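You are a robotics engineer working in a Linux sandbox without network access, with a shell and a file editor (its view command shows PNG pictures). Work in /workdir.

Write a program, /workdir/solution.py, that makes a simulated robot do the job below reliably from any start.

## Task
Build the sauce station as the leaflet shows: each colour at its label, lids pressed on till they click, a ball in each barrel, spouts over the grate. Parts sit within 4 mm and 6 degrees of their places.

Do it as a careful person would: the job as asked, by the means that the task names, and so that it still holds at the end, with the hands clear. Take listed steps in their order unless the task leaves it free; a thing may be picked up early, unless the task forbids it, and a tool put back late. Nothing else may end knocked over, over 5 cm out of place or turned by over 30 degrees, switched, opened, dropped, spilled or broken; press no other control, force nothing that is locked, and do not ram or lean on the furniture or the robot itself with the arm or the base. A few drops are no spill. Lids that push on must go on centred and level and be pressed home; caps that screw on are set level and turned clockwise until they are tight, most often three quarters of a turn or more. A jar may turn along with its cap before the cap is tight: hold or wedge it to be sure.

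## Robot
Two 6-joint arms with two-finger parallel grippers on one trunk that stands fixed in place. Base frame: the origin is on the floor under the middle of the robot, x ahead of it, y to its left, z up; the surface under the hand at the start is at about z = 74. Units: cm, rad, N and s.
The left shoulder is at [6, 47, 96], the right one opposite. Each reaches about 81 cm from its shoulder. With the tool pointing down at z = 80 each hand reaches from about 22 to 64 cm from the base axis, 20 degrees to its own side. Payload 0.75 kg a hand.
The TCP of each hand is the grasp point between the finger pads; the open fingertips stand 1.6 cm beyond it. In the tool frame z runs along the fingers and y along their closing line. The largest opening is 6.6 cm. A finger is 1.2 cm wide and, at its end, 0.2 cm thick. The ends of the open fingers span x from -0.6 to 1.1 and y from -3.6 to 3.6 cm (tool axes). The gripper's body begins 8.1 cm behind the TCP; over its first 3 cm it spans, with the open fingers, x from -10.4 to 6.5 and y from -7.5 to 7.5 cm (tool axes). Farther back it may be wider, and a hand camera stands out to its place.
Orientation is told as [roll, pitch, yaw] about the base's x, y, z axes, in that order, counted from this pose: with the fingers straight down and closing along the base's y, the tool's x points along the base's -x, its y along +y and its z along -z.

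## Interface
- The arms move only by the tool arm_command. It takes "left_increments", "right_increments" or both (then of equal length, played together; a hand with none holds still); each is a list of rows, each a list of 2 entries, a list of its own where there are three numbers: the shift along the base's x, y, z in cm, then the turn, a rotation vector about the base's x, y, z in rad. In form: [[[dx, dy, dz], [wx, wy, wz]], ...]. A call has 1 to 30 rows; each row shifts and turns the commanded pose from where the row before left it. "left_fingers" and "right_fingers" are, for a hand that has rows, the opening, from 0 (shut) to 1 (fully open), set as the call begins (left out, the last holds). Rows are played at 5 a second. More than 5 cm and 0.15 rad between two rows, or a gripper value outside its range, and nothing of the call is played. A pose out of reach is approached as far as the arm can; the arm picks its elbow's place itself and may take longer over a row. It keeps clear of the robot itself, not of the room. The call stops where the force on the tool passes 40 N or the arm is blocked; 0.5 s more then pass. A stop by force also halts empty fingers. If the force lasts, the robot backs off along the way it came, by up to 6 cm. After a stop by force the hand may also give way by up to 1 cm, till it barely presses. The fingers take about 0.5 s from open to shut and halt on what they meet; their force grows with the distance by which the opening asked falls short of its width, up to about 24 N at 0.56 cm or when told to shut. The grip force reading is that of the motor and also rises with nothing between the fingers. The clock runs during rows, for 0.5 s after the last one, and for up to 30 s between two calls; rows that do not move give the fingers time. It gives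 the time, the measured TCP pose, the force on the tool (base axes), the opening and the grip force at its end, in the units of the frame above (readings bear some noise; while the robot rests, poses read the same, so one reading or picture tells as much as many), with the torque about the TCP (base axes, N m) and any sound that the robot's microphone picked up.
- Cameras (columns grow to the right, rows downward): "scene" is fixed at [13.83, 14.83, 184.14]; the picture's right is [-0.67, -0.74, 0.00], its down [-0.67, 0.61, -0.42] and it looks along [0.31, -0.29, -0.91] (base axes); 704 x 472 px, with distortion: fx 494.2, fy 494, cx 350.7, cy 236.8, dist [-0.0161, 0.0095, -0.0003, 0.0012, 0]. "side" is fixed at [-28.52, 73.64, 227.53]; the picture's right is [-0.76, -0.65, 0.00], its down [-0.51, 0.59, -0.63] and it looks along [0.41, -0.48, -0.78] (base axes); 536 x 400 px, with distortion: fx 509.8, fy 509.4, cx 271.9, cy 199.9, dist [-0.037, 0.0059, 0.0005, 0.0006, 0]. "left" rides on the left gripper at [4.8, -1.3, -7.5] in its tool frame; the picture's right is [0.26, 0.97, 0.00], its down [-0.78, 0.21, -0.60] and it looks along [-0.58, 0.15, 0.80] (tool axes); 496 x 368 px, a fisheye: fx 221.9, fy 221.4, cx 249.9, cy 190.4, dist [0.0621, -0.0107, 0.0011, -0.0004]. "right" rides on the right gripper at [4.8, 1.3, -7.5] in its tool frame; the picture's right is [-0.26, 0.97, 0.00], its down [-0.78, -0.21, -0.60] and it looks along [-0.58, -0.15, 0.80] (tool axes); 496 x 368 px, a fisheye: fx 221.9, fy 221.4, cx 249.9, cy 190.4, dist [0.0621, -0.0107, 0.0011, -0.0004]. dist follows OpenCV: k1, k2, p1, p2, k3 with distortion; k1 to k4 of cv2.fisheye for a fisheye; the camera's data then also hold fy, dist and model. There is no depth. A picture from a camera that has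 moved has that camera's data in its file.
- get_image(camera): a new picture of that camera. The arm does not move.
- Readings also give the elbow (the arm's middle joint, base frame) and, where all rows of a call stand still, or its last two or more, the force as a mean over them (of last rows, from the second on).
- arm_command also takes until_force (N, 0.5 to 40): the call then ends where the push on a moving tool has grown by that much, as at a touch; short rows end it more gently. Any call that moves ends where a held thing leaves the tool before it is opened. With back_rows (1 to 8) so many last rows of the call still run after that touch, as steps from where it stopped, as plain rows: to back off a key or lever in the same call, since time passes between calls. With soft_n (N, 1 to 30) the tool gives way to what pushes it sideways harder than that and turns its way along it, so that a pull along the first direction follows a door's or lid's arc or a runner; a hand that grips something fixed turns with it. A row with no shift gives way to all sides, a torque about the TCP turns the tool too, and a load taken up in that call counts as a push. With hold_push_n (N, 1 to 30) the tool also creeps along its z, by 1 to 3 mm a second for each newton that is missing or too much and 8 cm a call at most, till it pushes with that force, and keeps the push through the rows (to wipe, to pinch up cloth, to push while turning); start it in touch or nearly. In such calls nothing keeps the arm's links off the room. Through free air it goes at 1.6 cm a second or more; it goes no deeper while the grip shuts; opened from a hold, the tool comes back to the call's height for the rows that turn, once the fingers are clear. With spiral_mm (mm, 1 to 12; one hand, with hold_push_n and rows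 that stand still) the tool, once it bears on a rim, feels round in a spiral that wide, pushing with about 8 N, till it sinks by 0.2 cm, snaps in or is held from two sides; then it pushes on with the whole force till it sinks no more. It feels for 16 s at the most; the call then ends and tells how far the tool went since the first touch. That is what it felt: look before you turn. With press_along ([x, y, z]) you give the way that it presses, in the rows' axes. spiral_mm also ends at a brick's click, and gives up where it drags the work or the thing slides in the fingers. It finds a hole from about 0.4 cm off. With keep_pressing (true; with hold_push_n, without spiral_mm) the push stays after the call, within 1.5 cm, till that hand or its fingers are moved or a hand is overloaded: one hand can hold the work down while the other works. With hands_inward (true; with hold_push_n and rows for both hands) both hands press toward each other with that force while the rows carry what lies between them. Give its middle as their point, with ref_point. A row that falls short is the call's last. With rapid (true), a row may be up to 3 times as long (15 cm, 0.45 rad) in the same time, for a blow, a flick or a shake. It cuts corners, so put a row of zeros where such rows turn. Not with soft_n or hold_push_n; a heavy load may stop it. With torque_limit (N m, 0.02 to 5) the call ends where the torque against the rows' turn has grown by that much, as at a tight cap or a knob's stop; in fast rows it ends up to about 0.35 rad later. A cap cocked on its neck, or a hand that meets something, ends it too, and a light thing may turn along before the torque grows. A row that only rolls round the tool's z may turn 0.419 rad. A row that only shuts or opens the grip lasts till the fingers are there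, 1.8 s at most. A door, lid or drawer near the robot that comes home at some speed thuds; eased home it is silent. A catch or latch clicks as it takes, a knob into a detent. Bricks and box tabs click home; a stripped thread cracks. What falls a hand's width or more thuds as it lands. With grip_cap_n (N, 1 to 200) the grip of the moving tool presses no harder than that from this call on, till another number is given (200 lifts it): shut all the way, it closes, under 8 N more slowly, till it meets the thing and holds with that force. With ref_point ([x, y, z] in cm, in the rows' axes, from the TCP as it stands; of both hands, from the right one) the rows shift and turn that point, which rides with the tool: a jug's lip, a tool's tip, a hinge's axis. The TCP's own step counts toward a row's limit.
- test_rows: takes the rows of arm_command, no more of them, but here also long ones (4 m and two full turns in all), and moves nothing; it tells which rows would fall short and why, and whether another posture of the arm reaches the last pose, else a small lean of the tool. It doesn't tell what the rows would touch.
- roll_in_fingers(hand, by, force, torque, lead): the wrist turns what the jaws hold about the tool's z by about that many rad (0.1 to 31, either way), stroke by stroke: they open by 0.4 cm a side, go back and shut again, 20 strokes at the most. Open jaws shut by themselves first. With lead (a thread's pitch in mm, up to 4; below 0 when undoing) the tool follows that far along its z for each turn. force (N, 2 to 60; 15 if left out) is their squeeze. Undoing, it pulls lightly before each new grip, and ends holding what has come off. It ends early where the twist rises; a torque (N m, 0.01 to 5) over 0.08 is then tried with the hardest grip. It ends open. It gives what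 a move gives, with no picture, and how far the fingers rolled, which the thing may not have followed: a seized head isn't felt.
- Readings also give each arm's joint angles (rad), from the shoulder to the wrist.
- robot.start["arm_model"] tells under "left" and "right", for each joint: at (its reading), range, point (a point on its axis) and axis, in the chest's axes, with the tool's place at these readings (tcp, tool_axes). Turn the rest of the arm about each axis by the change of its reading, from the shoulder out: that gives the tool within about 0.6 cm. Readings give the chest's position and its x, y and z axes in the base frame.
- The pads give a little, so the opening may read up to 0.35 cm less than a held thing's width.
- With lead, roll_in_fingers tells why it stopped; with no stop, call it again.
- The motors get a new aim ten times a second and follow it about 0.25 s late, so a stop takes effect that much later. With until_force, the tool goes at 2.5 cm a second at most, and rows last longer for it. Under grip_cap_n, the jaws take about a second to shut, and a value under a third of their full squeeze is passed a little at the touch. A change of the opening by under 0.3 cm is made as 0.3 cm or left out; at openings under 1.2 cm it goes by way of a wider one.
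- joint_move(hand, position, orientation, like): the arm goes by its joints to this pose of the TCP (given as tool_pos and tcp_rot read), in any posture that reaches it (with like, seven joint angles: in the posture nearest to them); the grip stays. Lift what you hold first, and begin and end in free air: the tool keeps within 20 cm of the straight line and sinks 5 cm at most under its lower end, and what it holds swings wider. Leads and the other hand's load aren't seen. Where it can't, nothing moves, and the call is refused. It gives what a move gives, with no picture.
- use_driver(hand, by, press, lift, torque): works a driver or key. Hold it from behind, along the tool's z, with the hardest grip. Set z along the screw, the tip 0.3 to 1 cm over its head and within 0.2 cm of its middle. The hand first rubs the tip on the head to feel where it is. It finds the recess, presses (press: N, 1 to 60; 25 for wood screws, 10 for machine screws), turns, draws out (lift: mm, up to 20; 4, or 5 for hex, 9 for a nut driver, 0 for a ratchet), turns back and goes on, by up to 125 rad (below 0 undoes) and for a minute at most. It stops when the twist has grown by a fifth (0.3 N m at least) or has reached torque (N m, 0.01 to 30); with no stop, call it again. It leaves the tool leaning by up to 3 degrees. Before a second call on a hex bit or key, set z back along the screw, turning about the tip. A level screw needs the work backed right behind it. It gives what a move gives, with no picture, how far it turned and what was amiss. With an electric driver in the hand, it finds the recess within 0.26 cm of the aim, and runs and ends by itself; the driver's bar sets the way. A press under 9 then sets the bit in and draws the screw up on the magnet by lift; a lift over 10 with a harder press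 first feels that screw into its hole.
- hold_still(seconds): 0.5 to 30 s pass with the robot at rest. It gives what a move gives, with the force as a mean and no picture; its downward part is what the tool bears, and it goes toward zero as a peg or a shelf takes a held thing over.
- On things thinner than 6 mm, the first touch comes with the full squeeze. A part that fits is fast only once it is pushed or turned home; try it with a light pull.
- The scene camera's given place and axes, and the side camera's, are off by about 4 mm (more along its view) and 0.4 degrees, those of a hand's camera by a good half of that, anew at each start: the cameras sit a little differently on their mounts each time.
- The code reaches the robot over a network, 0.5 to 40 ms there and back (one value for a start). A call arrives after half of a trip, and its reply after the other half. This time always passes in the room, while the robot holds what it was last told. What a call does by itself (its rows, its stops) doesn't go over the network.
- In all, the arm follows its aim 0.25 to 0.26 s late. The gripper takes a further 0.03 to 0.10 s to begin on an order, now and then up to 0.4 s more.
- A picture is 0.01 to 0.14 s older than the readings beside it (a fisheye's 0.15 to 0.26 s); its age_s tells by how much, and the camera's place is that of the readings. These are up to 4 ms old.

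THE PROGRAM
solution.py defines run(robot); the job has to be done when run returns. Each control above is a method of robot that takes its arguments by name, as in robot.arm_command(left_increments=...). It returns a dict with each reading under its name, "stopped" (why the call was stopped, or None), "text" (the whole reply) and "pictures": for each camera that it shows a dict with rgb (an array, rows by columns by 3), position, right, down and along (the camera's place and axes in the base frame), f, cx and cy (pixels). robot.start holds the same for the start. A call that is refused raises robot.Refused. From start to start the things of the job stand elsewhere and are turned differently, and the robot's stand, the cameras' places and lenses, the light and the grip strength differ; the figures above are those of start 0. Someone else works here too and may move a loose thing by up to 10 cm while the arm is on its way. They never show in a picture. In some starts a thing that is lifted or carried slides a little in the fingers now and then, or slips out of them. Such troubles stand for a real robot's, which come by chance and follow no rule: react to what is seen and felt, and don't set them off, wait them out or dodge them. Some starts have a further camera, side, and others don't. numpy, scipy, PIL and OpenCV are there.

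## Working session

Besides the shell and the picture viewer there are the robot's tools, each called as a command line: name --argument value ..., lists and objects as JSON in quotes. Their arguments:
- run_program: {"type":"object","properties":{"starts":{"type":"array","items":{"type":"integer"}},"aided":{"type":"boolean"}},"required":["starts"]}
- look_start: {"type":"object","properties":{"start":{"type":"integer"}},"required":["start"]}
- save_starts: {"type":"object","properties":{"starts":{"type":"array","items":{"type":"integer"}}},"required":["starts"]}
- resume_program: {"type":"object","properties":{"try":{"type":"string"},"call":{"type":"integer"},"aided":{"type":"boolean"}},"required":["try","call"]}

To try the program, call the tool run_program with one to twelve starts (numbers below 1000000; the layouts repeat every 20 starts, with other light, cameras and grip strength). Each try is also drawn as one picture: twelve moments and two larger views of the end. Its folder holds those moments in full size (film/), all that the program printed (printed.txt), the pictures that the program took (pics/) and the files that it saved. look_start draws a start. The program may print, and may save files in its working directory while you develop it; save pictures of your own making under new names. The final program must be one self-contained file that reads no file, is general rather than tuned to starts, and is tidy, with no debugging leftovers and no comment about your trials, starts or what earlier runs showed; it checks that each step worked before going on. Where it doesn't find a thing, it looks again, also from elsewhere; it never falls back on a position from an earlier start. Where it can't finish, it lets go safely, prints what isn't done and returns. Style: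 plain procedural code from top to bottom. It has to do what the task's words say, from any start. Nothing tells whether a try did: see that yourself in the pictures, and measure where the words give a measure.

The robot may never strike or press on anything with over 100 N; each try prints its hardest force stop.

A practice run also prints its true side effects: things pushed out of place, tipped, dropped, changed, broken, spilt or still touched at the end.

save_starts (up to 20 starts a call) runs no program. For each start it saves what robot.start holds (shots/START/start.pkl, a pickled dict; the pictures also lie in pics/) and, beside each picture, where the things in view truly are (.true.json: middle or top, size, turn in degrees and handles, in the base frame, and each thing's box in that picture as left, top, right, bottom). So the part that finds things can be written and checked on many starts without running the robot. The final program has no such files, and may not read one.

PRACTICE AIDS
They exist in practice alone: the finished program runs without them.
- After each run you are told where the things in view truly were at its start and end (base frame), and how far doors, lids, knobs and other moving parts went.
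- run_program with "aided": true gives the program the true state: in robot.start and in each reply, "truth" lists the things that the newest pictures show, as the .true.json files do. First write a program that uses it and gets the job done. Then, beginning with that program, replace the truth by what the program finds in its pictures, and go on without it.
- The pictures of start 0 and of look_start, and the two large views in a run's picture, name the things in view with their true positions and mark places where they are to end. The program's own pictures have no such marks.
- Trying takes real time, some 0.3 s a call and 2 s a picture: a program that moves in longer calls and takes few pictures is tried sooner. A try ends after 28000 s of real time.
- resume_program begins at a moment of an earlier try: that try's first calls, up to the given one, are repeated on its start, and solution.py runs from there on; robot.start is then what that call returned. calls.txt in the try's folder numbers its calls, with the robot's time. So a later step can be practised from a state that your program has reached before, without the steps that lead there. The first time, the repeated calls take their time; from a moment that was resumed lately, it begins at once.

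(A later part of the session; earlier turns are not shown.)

View /workdir/tmp/a.png

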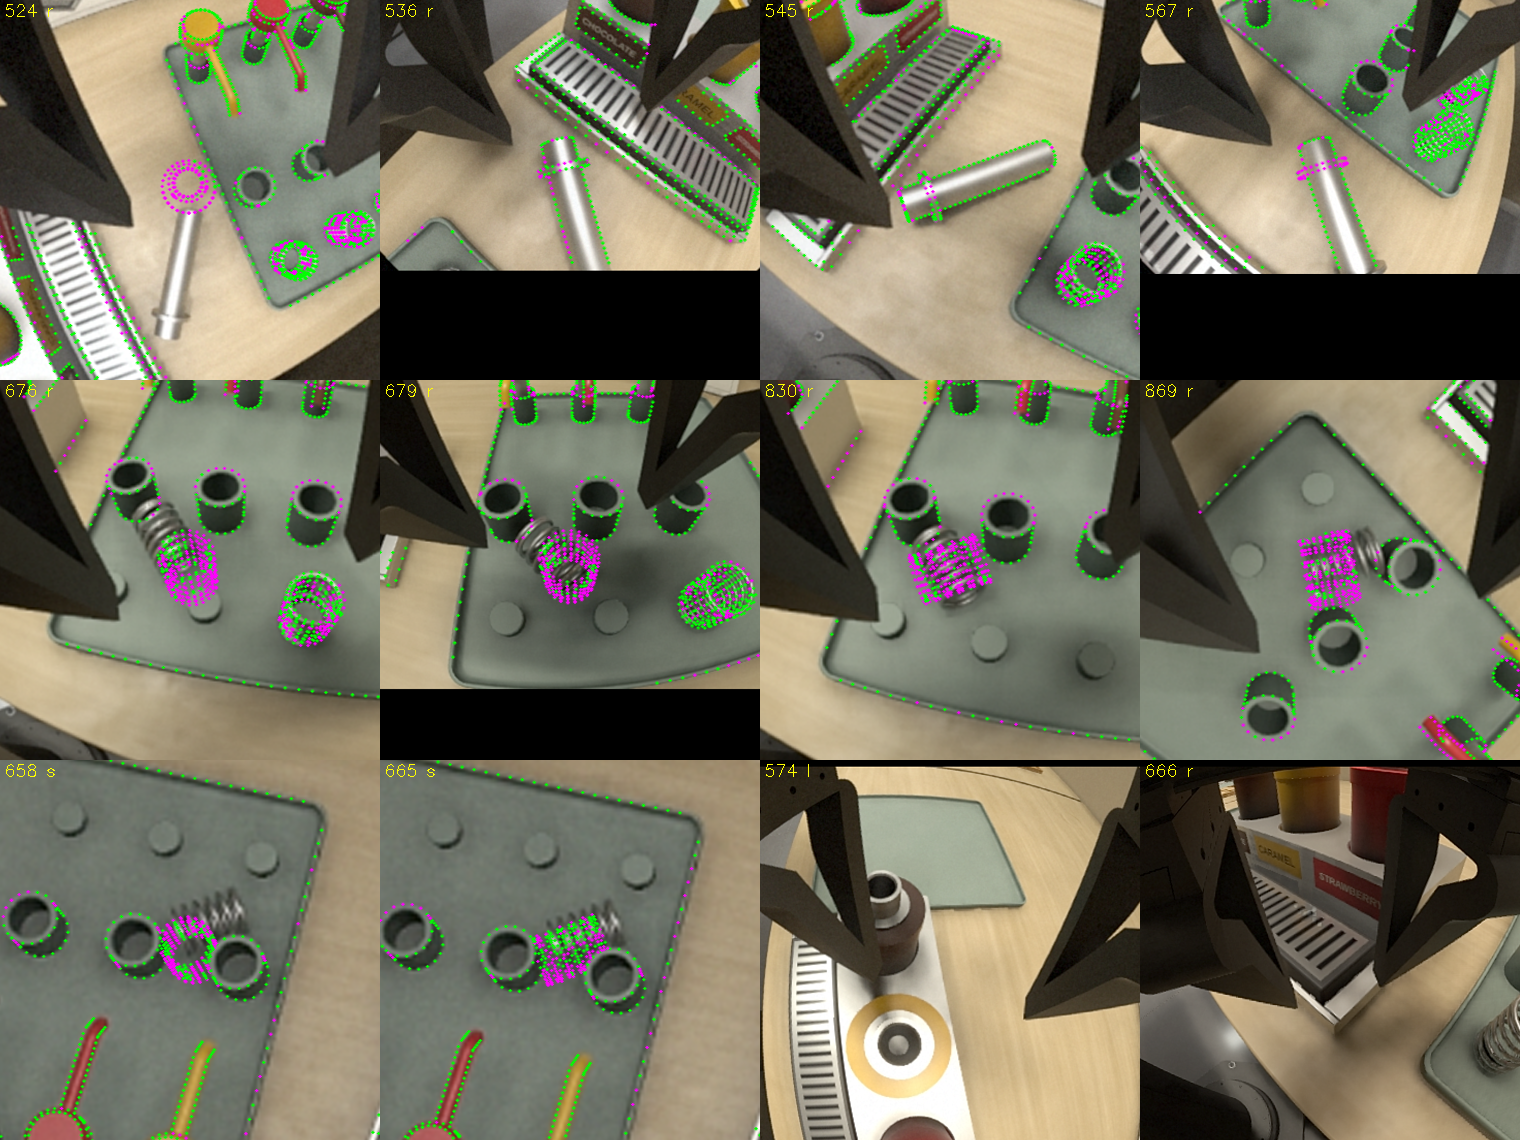

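```bash
cd /workdir && cat src/d_vision.py; grep -h " flange " runs/*/notes.txt | awk '{printf "%s ", $4}' | tr ' ' '\n' | sort -n | tr '\n' ' '
```

```text
# ---------------------------------------------------------------- seeing

def project(view, points):
    """Pixels of points that are given in the camera's frame."""
    x, y, z, k = points[..., 0], points[..., 1], points[..., 2], view["dist"]
    if view["model"] == "fisheye":
        r = np.sqrt(x * x + y * y) + 1e-9
        angle = np.arctan2(r, z)
        square = angle * angle
        scale = angle * (1 + square * (k[0] + square * (k[1] + square * (k[2] + square * k[3])))) / r
        u, v = x * scale, y * scale
    else:
        x, y = x / z, y / z
        square = x * x + y * y
        scale = 1 + square * (k[0] + square * (k[1] + square * k[4]))
        u = x * scale + 2 * k[2] * x * y + k[3] * (square + 2 * x * x)
        v = y * scale + 2 * k[3] * x * y + k[2] * (square + 2 * y * y)
    return np.stack([view["f"] * u + view["cx"], view["fy"] * v + view["cy"]], -1)


def sample(image, pixels, mode=cv2.INTER_LINEAR):
    return cv2.remap(image, np.asarray(pixels, np.float32), None, mode)


def with_edges(view, image):
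    """The view with this smoothed picture, its noise and a map of its edges' directions."""
    grid = np.dstack(np.meshgrid(np.arange(image.shape[1]), np.arange(image.shape[0]))).astype(np.float32)
    gx, gy = cv2.Sobel(image, -1, 1, 0, scale=0.125), cv2.Sobel(image, -1, 0, 1, scale=0.125)
    doubled = np.dstack([(gx * gx - gy * gy).sum(2), (2 * gx * gy).sum(2)])
    strength = np.sqrt(np.hypot(doubled[..., 0], doubled[..., 1])) + 1e-6
    angle = np.arctan2(doubled[..., 1], doubled[..., 0]) / 2
    across = np.dstack([np.cos(angle), np.sin(angle)])
    crest = (strength >= sample(strength, grid + across)) & (strength > sample(strength, grid - across))
    view = dict(view, image=image, maps={}, noise=max(0.7, float(np.percentile(strength[view["usable"] > 0], 40))))
    view["edges"] = doubled * (crest * view["kept"] * trust(view, strength) / strength ** 2)[..., None].astype(np.float32)
    return view


def prepare(picture, camera):
    rgb = picture["rgb"].astype(np.float32) + 8
    usable = np.zeros(rgb.shape[:2], np.uint8)
    usable[4:-4, 4:-4] = 1
    if picture["model"] == "fisheye":
        rows, columns = np.indices(usable.shape)
        usable[np.hypot(columns - picture["cx"], rows - picture["cy"]) > 1.1 * picture["f"]] = 0
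    view = dict(picture, camera=camera + " camera", dist=[float(k) for k in picture["dist"]], usable=usable, kept=usable)
    return with_edges(view, cv2.GaussianBlur(16 * np.sqrt(rgb), (0, 0), 0.7))


def layer(view, name):
    """The picture in which to look for a thing: a loose ball stands out by its hue, or by its glare if overexposed."""
    if NODES[name]["kind"] != "ball" or NODES[name]["parent"] in HANDS:
        return view
    if "hues" not in view:
        rgb = cv2.GaussianBlur(view["rgb"].astype(np.float32) + 8, (0, 0), 1.0)
        glare = 0.6 * np.maximum(rgb.mean(2, keepdims=True) - 215, 0)
        view["hues"] = with_edges(view, 400 * (np.log(rgb) - np.log(rgb).mean(2, keepdims=True)) + glare)
    return view["hues"]


def trust(view, strength):
    excess = np.maximum(strength - 2 * view["noise"], 0)
    return excess / (excess + 3)


def outline(kind, eye):
    """Points and tangents of a shape's edges as seen from a point, all in the shape's frame."""
    edges = SHAPES[kind]["edges"]
    points, tangents, radius = edges[:, :3], edges[:, 3:6], edges[:, 6:]
    if kind == "ball":
        middle = points.mean(0)
        facing = Rotation.align_vectors([eye - middle], [(0, 0, 1)])[0].as_matrix()
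        return middle + (points - middle) @ facing.T, tangents @ facing.T
    axis, sight = unit(tangents), eye - points
    sight = sight - axis * (sight * axis).sum(1, keepdims=True)
    lead = np.minimum(radius / (np.linalg.norm(sight, axis=1, keepdims=True) + 1e-9), 0.99)
    return points + radius * (lead * unit(sight) + np.sqrt(1 - lead ** 2) * np.cross(axis, unit(sight))), tangents


def behind(kind, points, eye, margin):
    """Which points a shape's solids hide from the eye, all in the shape's frame."""
    ray = eye - points
    ray[abs(ray) < 1e-9] = 1e-9
    hidden = np.zeros(len(points), bool)
    for low, high in SHAPES[kind]["boxes"]:
        a, b = (low - margin - points) / ray, (high + margin - points) / ray
        hidden |= np.minimum(np.maximum(a, b).min(1), 1) > np.maximum(np.minimum(a, b).max(1), 0)
    for x, y, r, low, high in SHAPES[kind]["cylinders"]:
        a, b = (low - margin - points[:, 2]) / ray[:, 2], (high + margin - points[:, 2]) / ray[:, 2]
        off = points[:, :2] - (x, y)
        square, cross = (ray[:, :2] ** 2).sum(1), (off * ray[:, :2]).sum(1)
        root = np.sqrt(np.maximum(cross ** 2 - square * ((off ** 2).sum(1) - (r + margin) ** 2), 0))
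        hidden |= (np.minimum(np.minimum(np.maximum(a, b), (root - cross) / square), 1)
                   > np.maximum(np.maximum(np.minimum(a, b), -(root + cross) / square), 0))
    for x, y, r, z in SHAPES[kind]["mouths"]:
        exits = points[:, :2] + ray[:, :2] * ((z - points[:, 2]) / ray[:, 2])[:, None]
        hidden &= (np.hypot(*(points[:, :2] - (x, y)).T) > r) | (np.hypot(*(exits - (x, y)).T) > r) | (eye[2] < z)
    return hidden


def robot_balls(hand, joints=None, width=None):
    """One arm and its gripper as balls in the base frame."""
    joints = (ARMS[hand]["joints"] if joints is None else joints) + NODES[hand + " joints"]["pose"]
    balls = hand_balls(hand, ARMS[hand]["width"] if width is None else width)
    tool = forward(hand, joints)[0] @ NODES[hand]["pose"]
    return np.r_[np.c_[apply(tool, balls[:, :3]), balls[:, 3]], arm_balls(hand, joints)]


def things():
    return [name for name, node in NODES.items() if node["kind"] and name not in HANDS and not node["lost"]]


def unblocked(eye, points, owners, balls):
    """Which points of the base frame neither these balls nor the other things hide from an eye."""
    reach = np.linalg.norm(points - eye, axis=1, keepdims=True)
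    along = (points - eye) / reach @ (balls[:, :3] - eye).T
    hit = (((balls[:, :3] - eye) ** 2).sum(1) - along ** 2 < (balls[:, 3] + 0.12) ** 2) & (along < reach) & (along > 0)
    seen = ~hit.any(1) | np.isin(owners, HANDS)
    for name in things():
        test = np.nonzero(seen & (owners != name))[0]
        into = inverse(where(name))
        seen[test] = ~behind(NODES[name]["kind"], apply(into, points[test]), apply(into, eye), -0.02)
    return seen


def in_sight(view, points, owners):
    """Which points of the base frame show in the picture."""
    camera = where(view["camera"])
    local = apply(inverse(camera), points)
    seen = local[:, 2] > 0.3 * np.linalg.norm(local, axis=1)
    if seen.any():
        seen[seen] = sample(view["usable"], project(view, local[seen])[None], cv2.INTER_NEAREST)[0] > 0
    balls = np.vstack([robot_balls(hand) for hand in HANDS])
    balls = balls[apply(inverse(camera), balls[:, :3])[:, 2] > balls[:, 3]]
    seen[seen] = unblocked(camera[:3, 3], points[seen], owners[seen], balls)
    return seen


def own_outline(name, eye):
    """A thing's edges that it does not hide itself, from an eye in its frame: points, tangents, groups."""
    kind = NODES[name]["kind"]
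    points, tangents = outline(kind, eye)
    keep = np.ones(len(points), bool) if kind in ("ball", "spring") else ~behind(kind, points, eye, -0.03)
    return points[keep], tangents[keep], SHAPES[kind]["group"][keep]


def visible_edges(view, names):
    """For each thing that shows, its visible edges in its own frame."""
    eye, frames = where(view["camera"])[:3, 3], {name: where(name) for name in names}
    found = {name: own_outline(name, apply(inverse(frames[name]), eye)) for name in names}
    owners = np.repeat(names, [len(found[name][0]) for name in names])
    seen = in_sight(view, np.vstack([apply(frames[name], found[name][0]) for name in names]), owners)
    return {name: [part[seen[owners == name]] for part in found[name]] for name in names if seen[owners == name].sum() >= 6}


def rate(view, points, tangents, frames, blur):
    """For many poses in the camera's frame: how much of these edges the picture shows, from -1 to 1."""
    if blur not in view["maps"]:
        view["maps"][blur] = np.clip(cv2.GaussianBlur(view["edges"], (0, 0), blur) * blur * 2.5, -1, 1)
    points, tangents, scores = points.astype(np.float32), tangents.astype(np.float32), []
    for part in np.array_split(frames.astype(np.float32), 1 + len(frames) * len(points) // 40000):
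        turns = part[:, :3, :3].transpose(0, 2, 1)
        places = points @ turns + part[:, None, :3, 3]
        pixels = project(view, places)
        stride = project(view, places + tangents @ turns) - pixels
        du, dv, edges = stride[..., 0], stride[..., 1], sample(view["maps"][blur], pixels)
        length = np.sqrt(du * du + dv * dv) + 1e-6
        weight = np.minimum(length, 4)
        agreement = (edges[..., 0] * (dv * dv - du * du) - edges[..., 1] * 2 * du * dv) / length ** 2
        scores.append((weight * np.maximum(agreement, -0.2)).sum(1) / weight.sum(1))
    return np.concatenate(scores)


def best_step(view, points, tangents, frame, cov, blurs):
    """The step of a pose, drawn with this covariance, that best lays the edges on the picture's."""
    keep = RANDOM.permutation(len(points))[:260]
    values, vectors = np.linalg.eigh(cov)
    root = vectors * np.sqrt(np.maximum(values, 0))
    draws = RANDOM.normal(size=(900, 6)) * 1.2
    draws[0] = 0
    for blur in blurs:
        scores = rate(view, points[keep], tangents[keep], frame @ nudges(draws @ root.T), blur) - 0.003 * (draws ** 2).sum(1)
        best = draws[np.argsort(-scores)[:30]]
        picks = RANDOM.integers(30, size=(2, 420))
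        scatter = 0.6 * RANDOM.normal(size=(420, 30)) @ (best - best.mean(0)) / np.sqrt(30)
        draws = np.r_[best, best[np.minimum(*picks)] + scatter]
    return root @ best[:4].mean(0)


def relative(view, name):
    """A thing's pose in the camera's frame, and the matrix from the filter's errors to steps of that pose."""
    (camera, camera_twist), (frame, twist) = locate(view["camera"]), locate(name)
    twist, back = twist - camera_twist, frame[:3, :3].T
    return inverse(camera) @ frame, np.r_[back @ (twist[:3] + np.cross(twist[3:].T, frame[:3, 3]).T), back @ twist[3:]]


def edge_rows(view, frame, points, tangents):
    """Pixels, normals and weights of edge points, and how a step of the pose moves them across the edge."""
    places = apply(frame, points)
    pixels = project(view, places)
    slopes = np.stack([(project(view, places + 1e-3 * axis) - pixels) * 1e3 for axis in frame[:3, :3].T], -1)
    stride = np.einsum("nij,nj->ni", slopes, tangents)
    normals = unit(stride[:, ::-1] * (1, -1))
    across = np.einsum("ni,nij->nj", normals, slopes)
    return pixels, normals, np.minimum(np.linalg.norm(stride, axis=1) / 4, 1), np.c_[across, np.cross(points, across)]


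def edge_offsets(view, pixels, normals, sigma):
    """How far along its normal the likeliest edge lies from each pixel, and the trust in that edge."""
    offsets = np.arange(-2.5 * sigma - 1.5, 2.5 * sigma + 1.6, 0.5)
    spots = pixels[:, None] + offsets[:, None] * normals[:, None]
    left, middle, right = (sample(view["image"], spots + side * (normals[:, None, ::-1] * (1, -1))) for side in (-1.3, 0, 1.3))
    profile = (left + middle + right) / 3
    slope = np.linalg.norm(profile[:, 2:] - profile[:, :-2], axis=2)
    askew = np.linalg.norm(left - right, axis=2)[:, 2:-2] / 2.6
    before, peak, after = slope[:, :-2], slope[:, 1:-1], slope[:, 2:]
    worth = (peak >= before) * (peak > after) * trust(view, 1.3 * peak) * (askew < 0.6 * peak + 0.5)
    pick = (np.arange(len(pixels)), (worth * np.exp(-0.5 * (offsets[2:-2] / (1.5 * sigma)) ** 2)).argmax(1))
    fine = 0.25 * (before - after)[pick] / np.minimum((before - 2 * peak + after)[pick], -1e-6)
    return offsets[2:-2][pick[1]] + np.clip(fine, -0.25, 0.25), worth[pick]


def evidence(view, frame, edges, sigma):
    """What a thing's edges tell of its pose: information matrix and vector, share found, amount in view."""
    points, tangents, groups = edges
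    pixels, normals, weights, rows = edge_rows(view, frame, points, tangents)
    offsets, worth = edge_offsets(view, pixels, normals, sigma)
    found = (weights * (worth > 0.1) * (abs(offsets) < 1.1)).sum() / weights.sum()
    sure = weights * worth / (1 + (offsets / (1.5 * sigma)) ** 2) ** 2 / (0.5 ** 2 + sigma ** 2)
    both = np.c_[rows, offsets]
    gram = both.T @ (sure[:, None] * both)
    for group in np.unique(groups):
        member = groups == group
        common, bias = sure[member] @ both[member], 0.2 ** 2 + (0.02 * np.linalg.norm(rows[member, :3], axis=1).mean()) ** 2
        gram -= np.outer(common, common) / (sure[member].sum() + 1 / bias)
    return gram[:6, :6], gram[:6, 6], found, weights.sum()


def pixel_doubt(view, frame, edges, cov):
    rows = edge_rows(view, frame, *edges[:2])[3]
    return np.sqrt(((rows @ cov) * rows).sum(1).mean())


def blurs_for(doubt):
    return (6, 4, 4, 2.5, 2.5, 1.5, 1.5) if doubt > 8 else (2.5, 2.5, 1.5, 1.5) if doubt > 3.5 else (1.5, 1.5, 1)


def observe(view, names=None):
    """Fits the things' edges and updates the filter; gives for each the share and amount of its edges found."""
    names, own = list(names or things()), NODES[view["camera"]]["parent"]
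    if own and ARMS[own]["width"] > FULL_WIDTH - 0.06 and not carried(own):
        names.append(own)
    cov, total = FILTER["cov"], np.zeros(len(FILTER["cov"]))
    seen = visible_edges(view, names)
    standing = [name for name in seen if not any(rides_on(name, hand) for hand in HANDS)]

    # Coarse search: first for the camera against all that stands, then for each thing that is still in doubt.
    rough = cov
    leader = sorted(standing, key=lambda name: -len(seen[name][0]))[:1]
    stacks = [(name, [rider for rider in seen if rides_on(rider, name)]) for name in seen]
    for name, together in [(name, standing) for name in leader] + stacks:
        frame, link = relative(view, name)
        local_cov = link @ rough @ link.T
        doubt = pixel_doubt(view, frame, seen[name], local_cov)
        if doubt > 1.5:
            moves = [inverse(frame) @ relative(view, member)[0] for member in together]
            points = np.vstack([apply(move, seen[member][0]) for move, member in zip(moves, together)])
            tangents = np.vstack([seen[member][1] @ move[:3, :3].T for move, member in zip(moves, together)])
            step = best_step(layer(view, name), points, tangents, frame, local_cov, blurs_for(doubt))
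            rows = edge_rows(view, frame, points, tangents)[3]
            firm = rows.T @ rows / len(rows) * 8
            gain = rough @ link.T @ np.linalg.solve(np.eye(6) + firm @ local_cov, firm)
            if together is not standing and rate(layer(view, name), points, tangents, frame @ nudges(step[None]), 1.5)[0] < 0.2:
                continue
            rough, total = rough - gain @ link @ rough, total + gain @ step
            correct(gain @ step)
            if doubt > 4:
                seen.update(visible_edges(view, names))

    # Fine fit of all together; a thing whose edges are mostly missing has no say.
    report = {}
    for sigma in (2.0, 1.3, 0.9, 0.7, 0.7):
        if sigma == 0.9:
            seen = visible_edges(view, names)
        info, drive = np.zeros_like(cov), np.zeros(len(cov))
        for name, edges in seen.items():
            frame, link = relative(view, name)
            matrix, vector, found, amount = evidence(layer(view, name), frame, edges, sigma)
            report[name] = (found, amount)
            if sigma > 1 or found > 0.35:
                info, drive = info + link.T @ matrix @ link, drive + link.T @ vector
        after = np.linalg.solve(np.eye(len(cov)) + cov @ info, cov)
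        step = after @ (drive + info @ total) - total
        correct(step)
        total = total + step
    FILTER["cov"] = (after + after.T) / 2
    return report


def carried(hand):
    return [name for name in things() if rides_on(name, hand)]


def in_hand():
    return carried("left") + carried("right")
-0.05 -0.05 -0.05 -0.05 0. 0. 0.01 0.01 0.01 0.01 0.04 0.04 0.07 0.07 0.07 0.08 0.08 0.16 0.16 0.17 0.17 0.18 0.23 0.23 0.24 0.24 0.27 0.27 0.4 0.4 0.43 0.43 0.44 0.44 0.44 0.44 0.45 0.45 0.47 0.47 0.5 0.5 0.51 
```

```bash
cd /workdir && cat dev/cases.py dev/anysearch.py | head -120; grep -l "spring.*DROPPED\|spring.*left the tool\|spring slipped" runs/*/notes.txt
```

```text
from see import *
MIDS={'jar':(0,0,4.95),'barrel':(0,0,6),'spring':(0,0,2.2),'plunger':(0,-3.0,4.7)}
def cases(pattern,most=5):
    out=[]
    for d in sorted(sum([glob.glob('/workdir/runs/'+p) for p in pattern],[])):
        L=loadrun(d); got={}
        for e in L['log']:
            if e['name']!='get_image' or 'truth' not in e['reply']: continue
            setstate(e['state'])
            if in_hand(): continue
            for t in e['reply']['truth']:
                k=[k for k in MIDS if k in t['name']]
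                if not k or t['tilt']<30: continue
                k=k[0]; names=[n for n in things() if NODES[n]['kind']==k and is_loose(n) and n in TAKEN_FROM]
                if not names: continue
                cam=e['args']['camera']; loc=apply(inverse(where(cam+' camera')),t['centre'])
                key=(k,tuple(np.round(np.array(t['centre'])/3)))
                if cam!='scene' and (np.linalg.norm(loc)>38 or loc[2]<.72*np.linalg.norm(loc)): continue
                eye=where(cam+' camera')[:3,3]
                if any(np.linalg.norm(eye-p)<3 for p in got.get(key,[])) or len(got.get(key,[]))>=most: continue
                got.setdefault(key,[]).append(eye); out.append((L,e,names[0],t))
    return out
if __name__=='__main__':
    C=cases(sys.argv[1:]); ims=[]
    for L,e,n,t in C:
        setstate(e['state']); v=picture(L,e); loc=apply(inverse(where(v['camera'])),t['centre']); c=project(v,loc); h=v['f']*10/np.linalg.norm(loc); s=150/2/h
        im=cv2.warpAffine(v['rgb'][...,::-1].copy(),np.array([[s,0,75-s*c[0]],[0,s,75-s*c[1]]]),(150,150),flags=cv2.INTER_CUBIC)[::-1,::-1].copy()
        cv2.putText(im,f"{L['dir'][-3:]} {e['call']} {t['tilt']}",(2,12),0,.4,(0,255,255),1); ims.append(im)
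    sheet(ims,8); print(len(C))
from tools import *
from multiprocessing import Pool
R=pickle.load(open('tmp/ballset.pkl','rb'))
def one(job):
    i,kind=job; r=R[i]; rng=np.random.default_rng(i)
    setstate(r['state']); names=[n for n in things() if NODES[n]['kind']==kind and is_loose(n)]
    if not names: return []
    p=dict(r['pic']); p['rgb']=cv2.imread(r['file'])[...,::-1].copy(); v=prepare(p,r['cam'])
    for n in things():
        if NODES[n]['kind'] in GRIPS: NODES[n]['sure']=True
    n=names[rng.integers(len(names))]; true=where(n).copy(); m=match(v,n,.7)
    if m is None: return []
    a=rng.uniform(0,7); set_loose(n,shifted(true,8*np.array([np.cos(a),np.sin(a),0]))); t=time.process_time(); res=[]
    for attempt in range(3):
        NODES[n]['sure']=False
        got=search(v,n,where('station')[:3,3],45,LEAST_MATCH[kind]-.1,fallen=True)
        mid=lambda f: apply(f,middle_of(kind))[:2]
        res.append('-' if not got else 'T' if np.linalg.norm(mid(where(n))-mid(true))<4 else 'F'); lib.TRIED.append(where(n))
        if res[-1]!='F': break
    return [(i,kind,''.join(res),(time.process_time()-t)/len(res),m,where(n)[:3,3],lies(where(n)))]
if __name__=='__main__':
    cv2.setNumThreads(1); S=[i for i,r in enumerate(R) if r['cam']=='scene']; jobs=[]
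    for kind in sys.argv[2:]:
        ok=[i for i in S if any(nd['kind']==kind and nd['parent'] in('table','jar tray','pump tray') for nd in R[i]['state']['NODES'].values())]
        jobs+=[(i,kind) for i in ok[::max(1,len(ok)//int(sys.argv[1]))]]
    with Pool(2) as P: O=sum(P.map(one,jobs,2),[])
    from collections import Counter
    for kind in sys.argv[2:]:
        o=[x for x in O if x[1]==kind]; print(kind,dict(Counter(x[2] for x in o)),'cpu',np.round(np.percentile([x[3] for x in o],[50,100]),1),'match at true',np.percentile([x[4] for x in o],[5,50]))
    for x in O:
        if 'T' not in x[2]: print(x)
runs/019_start143/notes.txt
runs/019_start156/notes.txt
runs/020_start161/notes.txt
runs/020_start166/notes.txt
runs/021_start174/notes.txt
runs/021_start177/notes.txt
runs/021_start178/notes.txt
runs/021_start184/notes.txt
runs/037_start345/notes.txt
runs/043_start370/notes.txt
runs/043_start377/notes.txt
```

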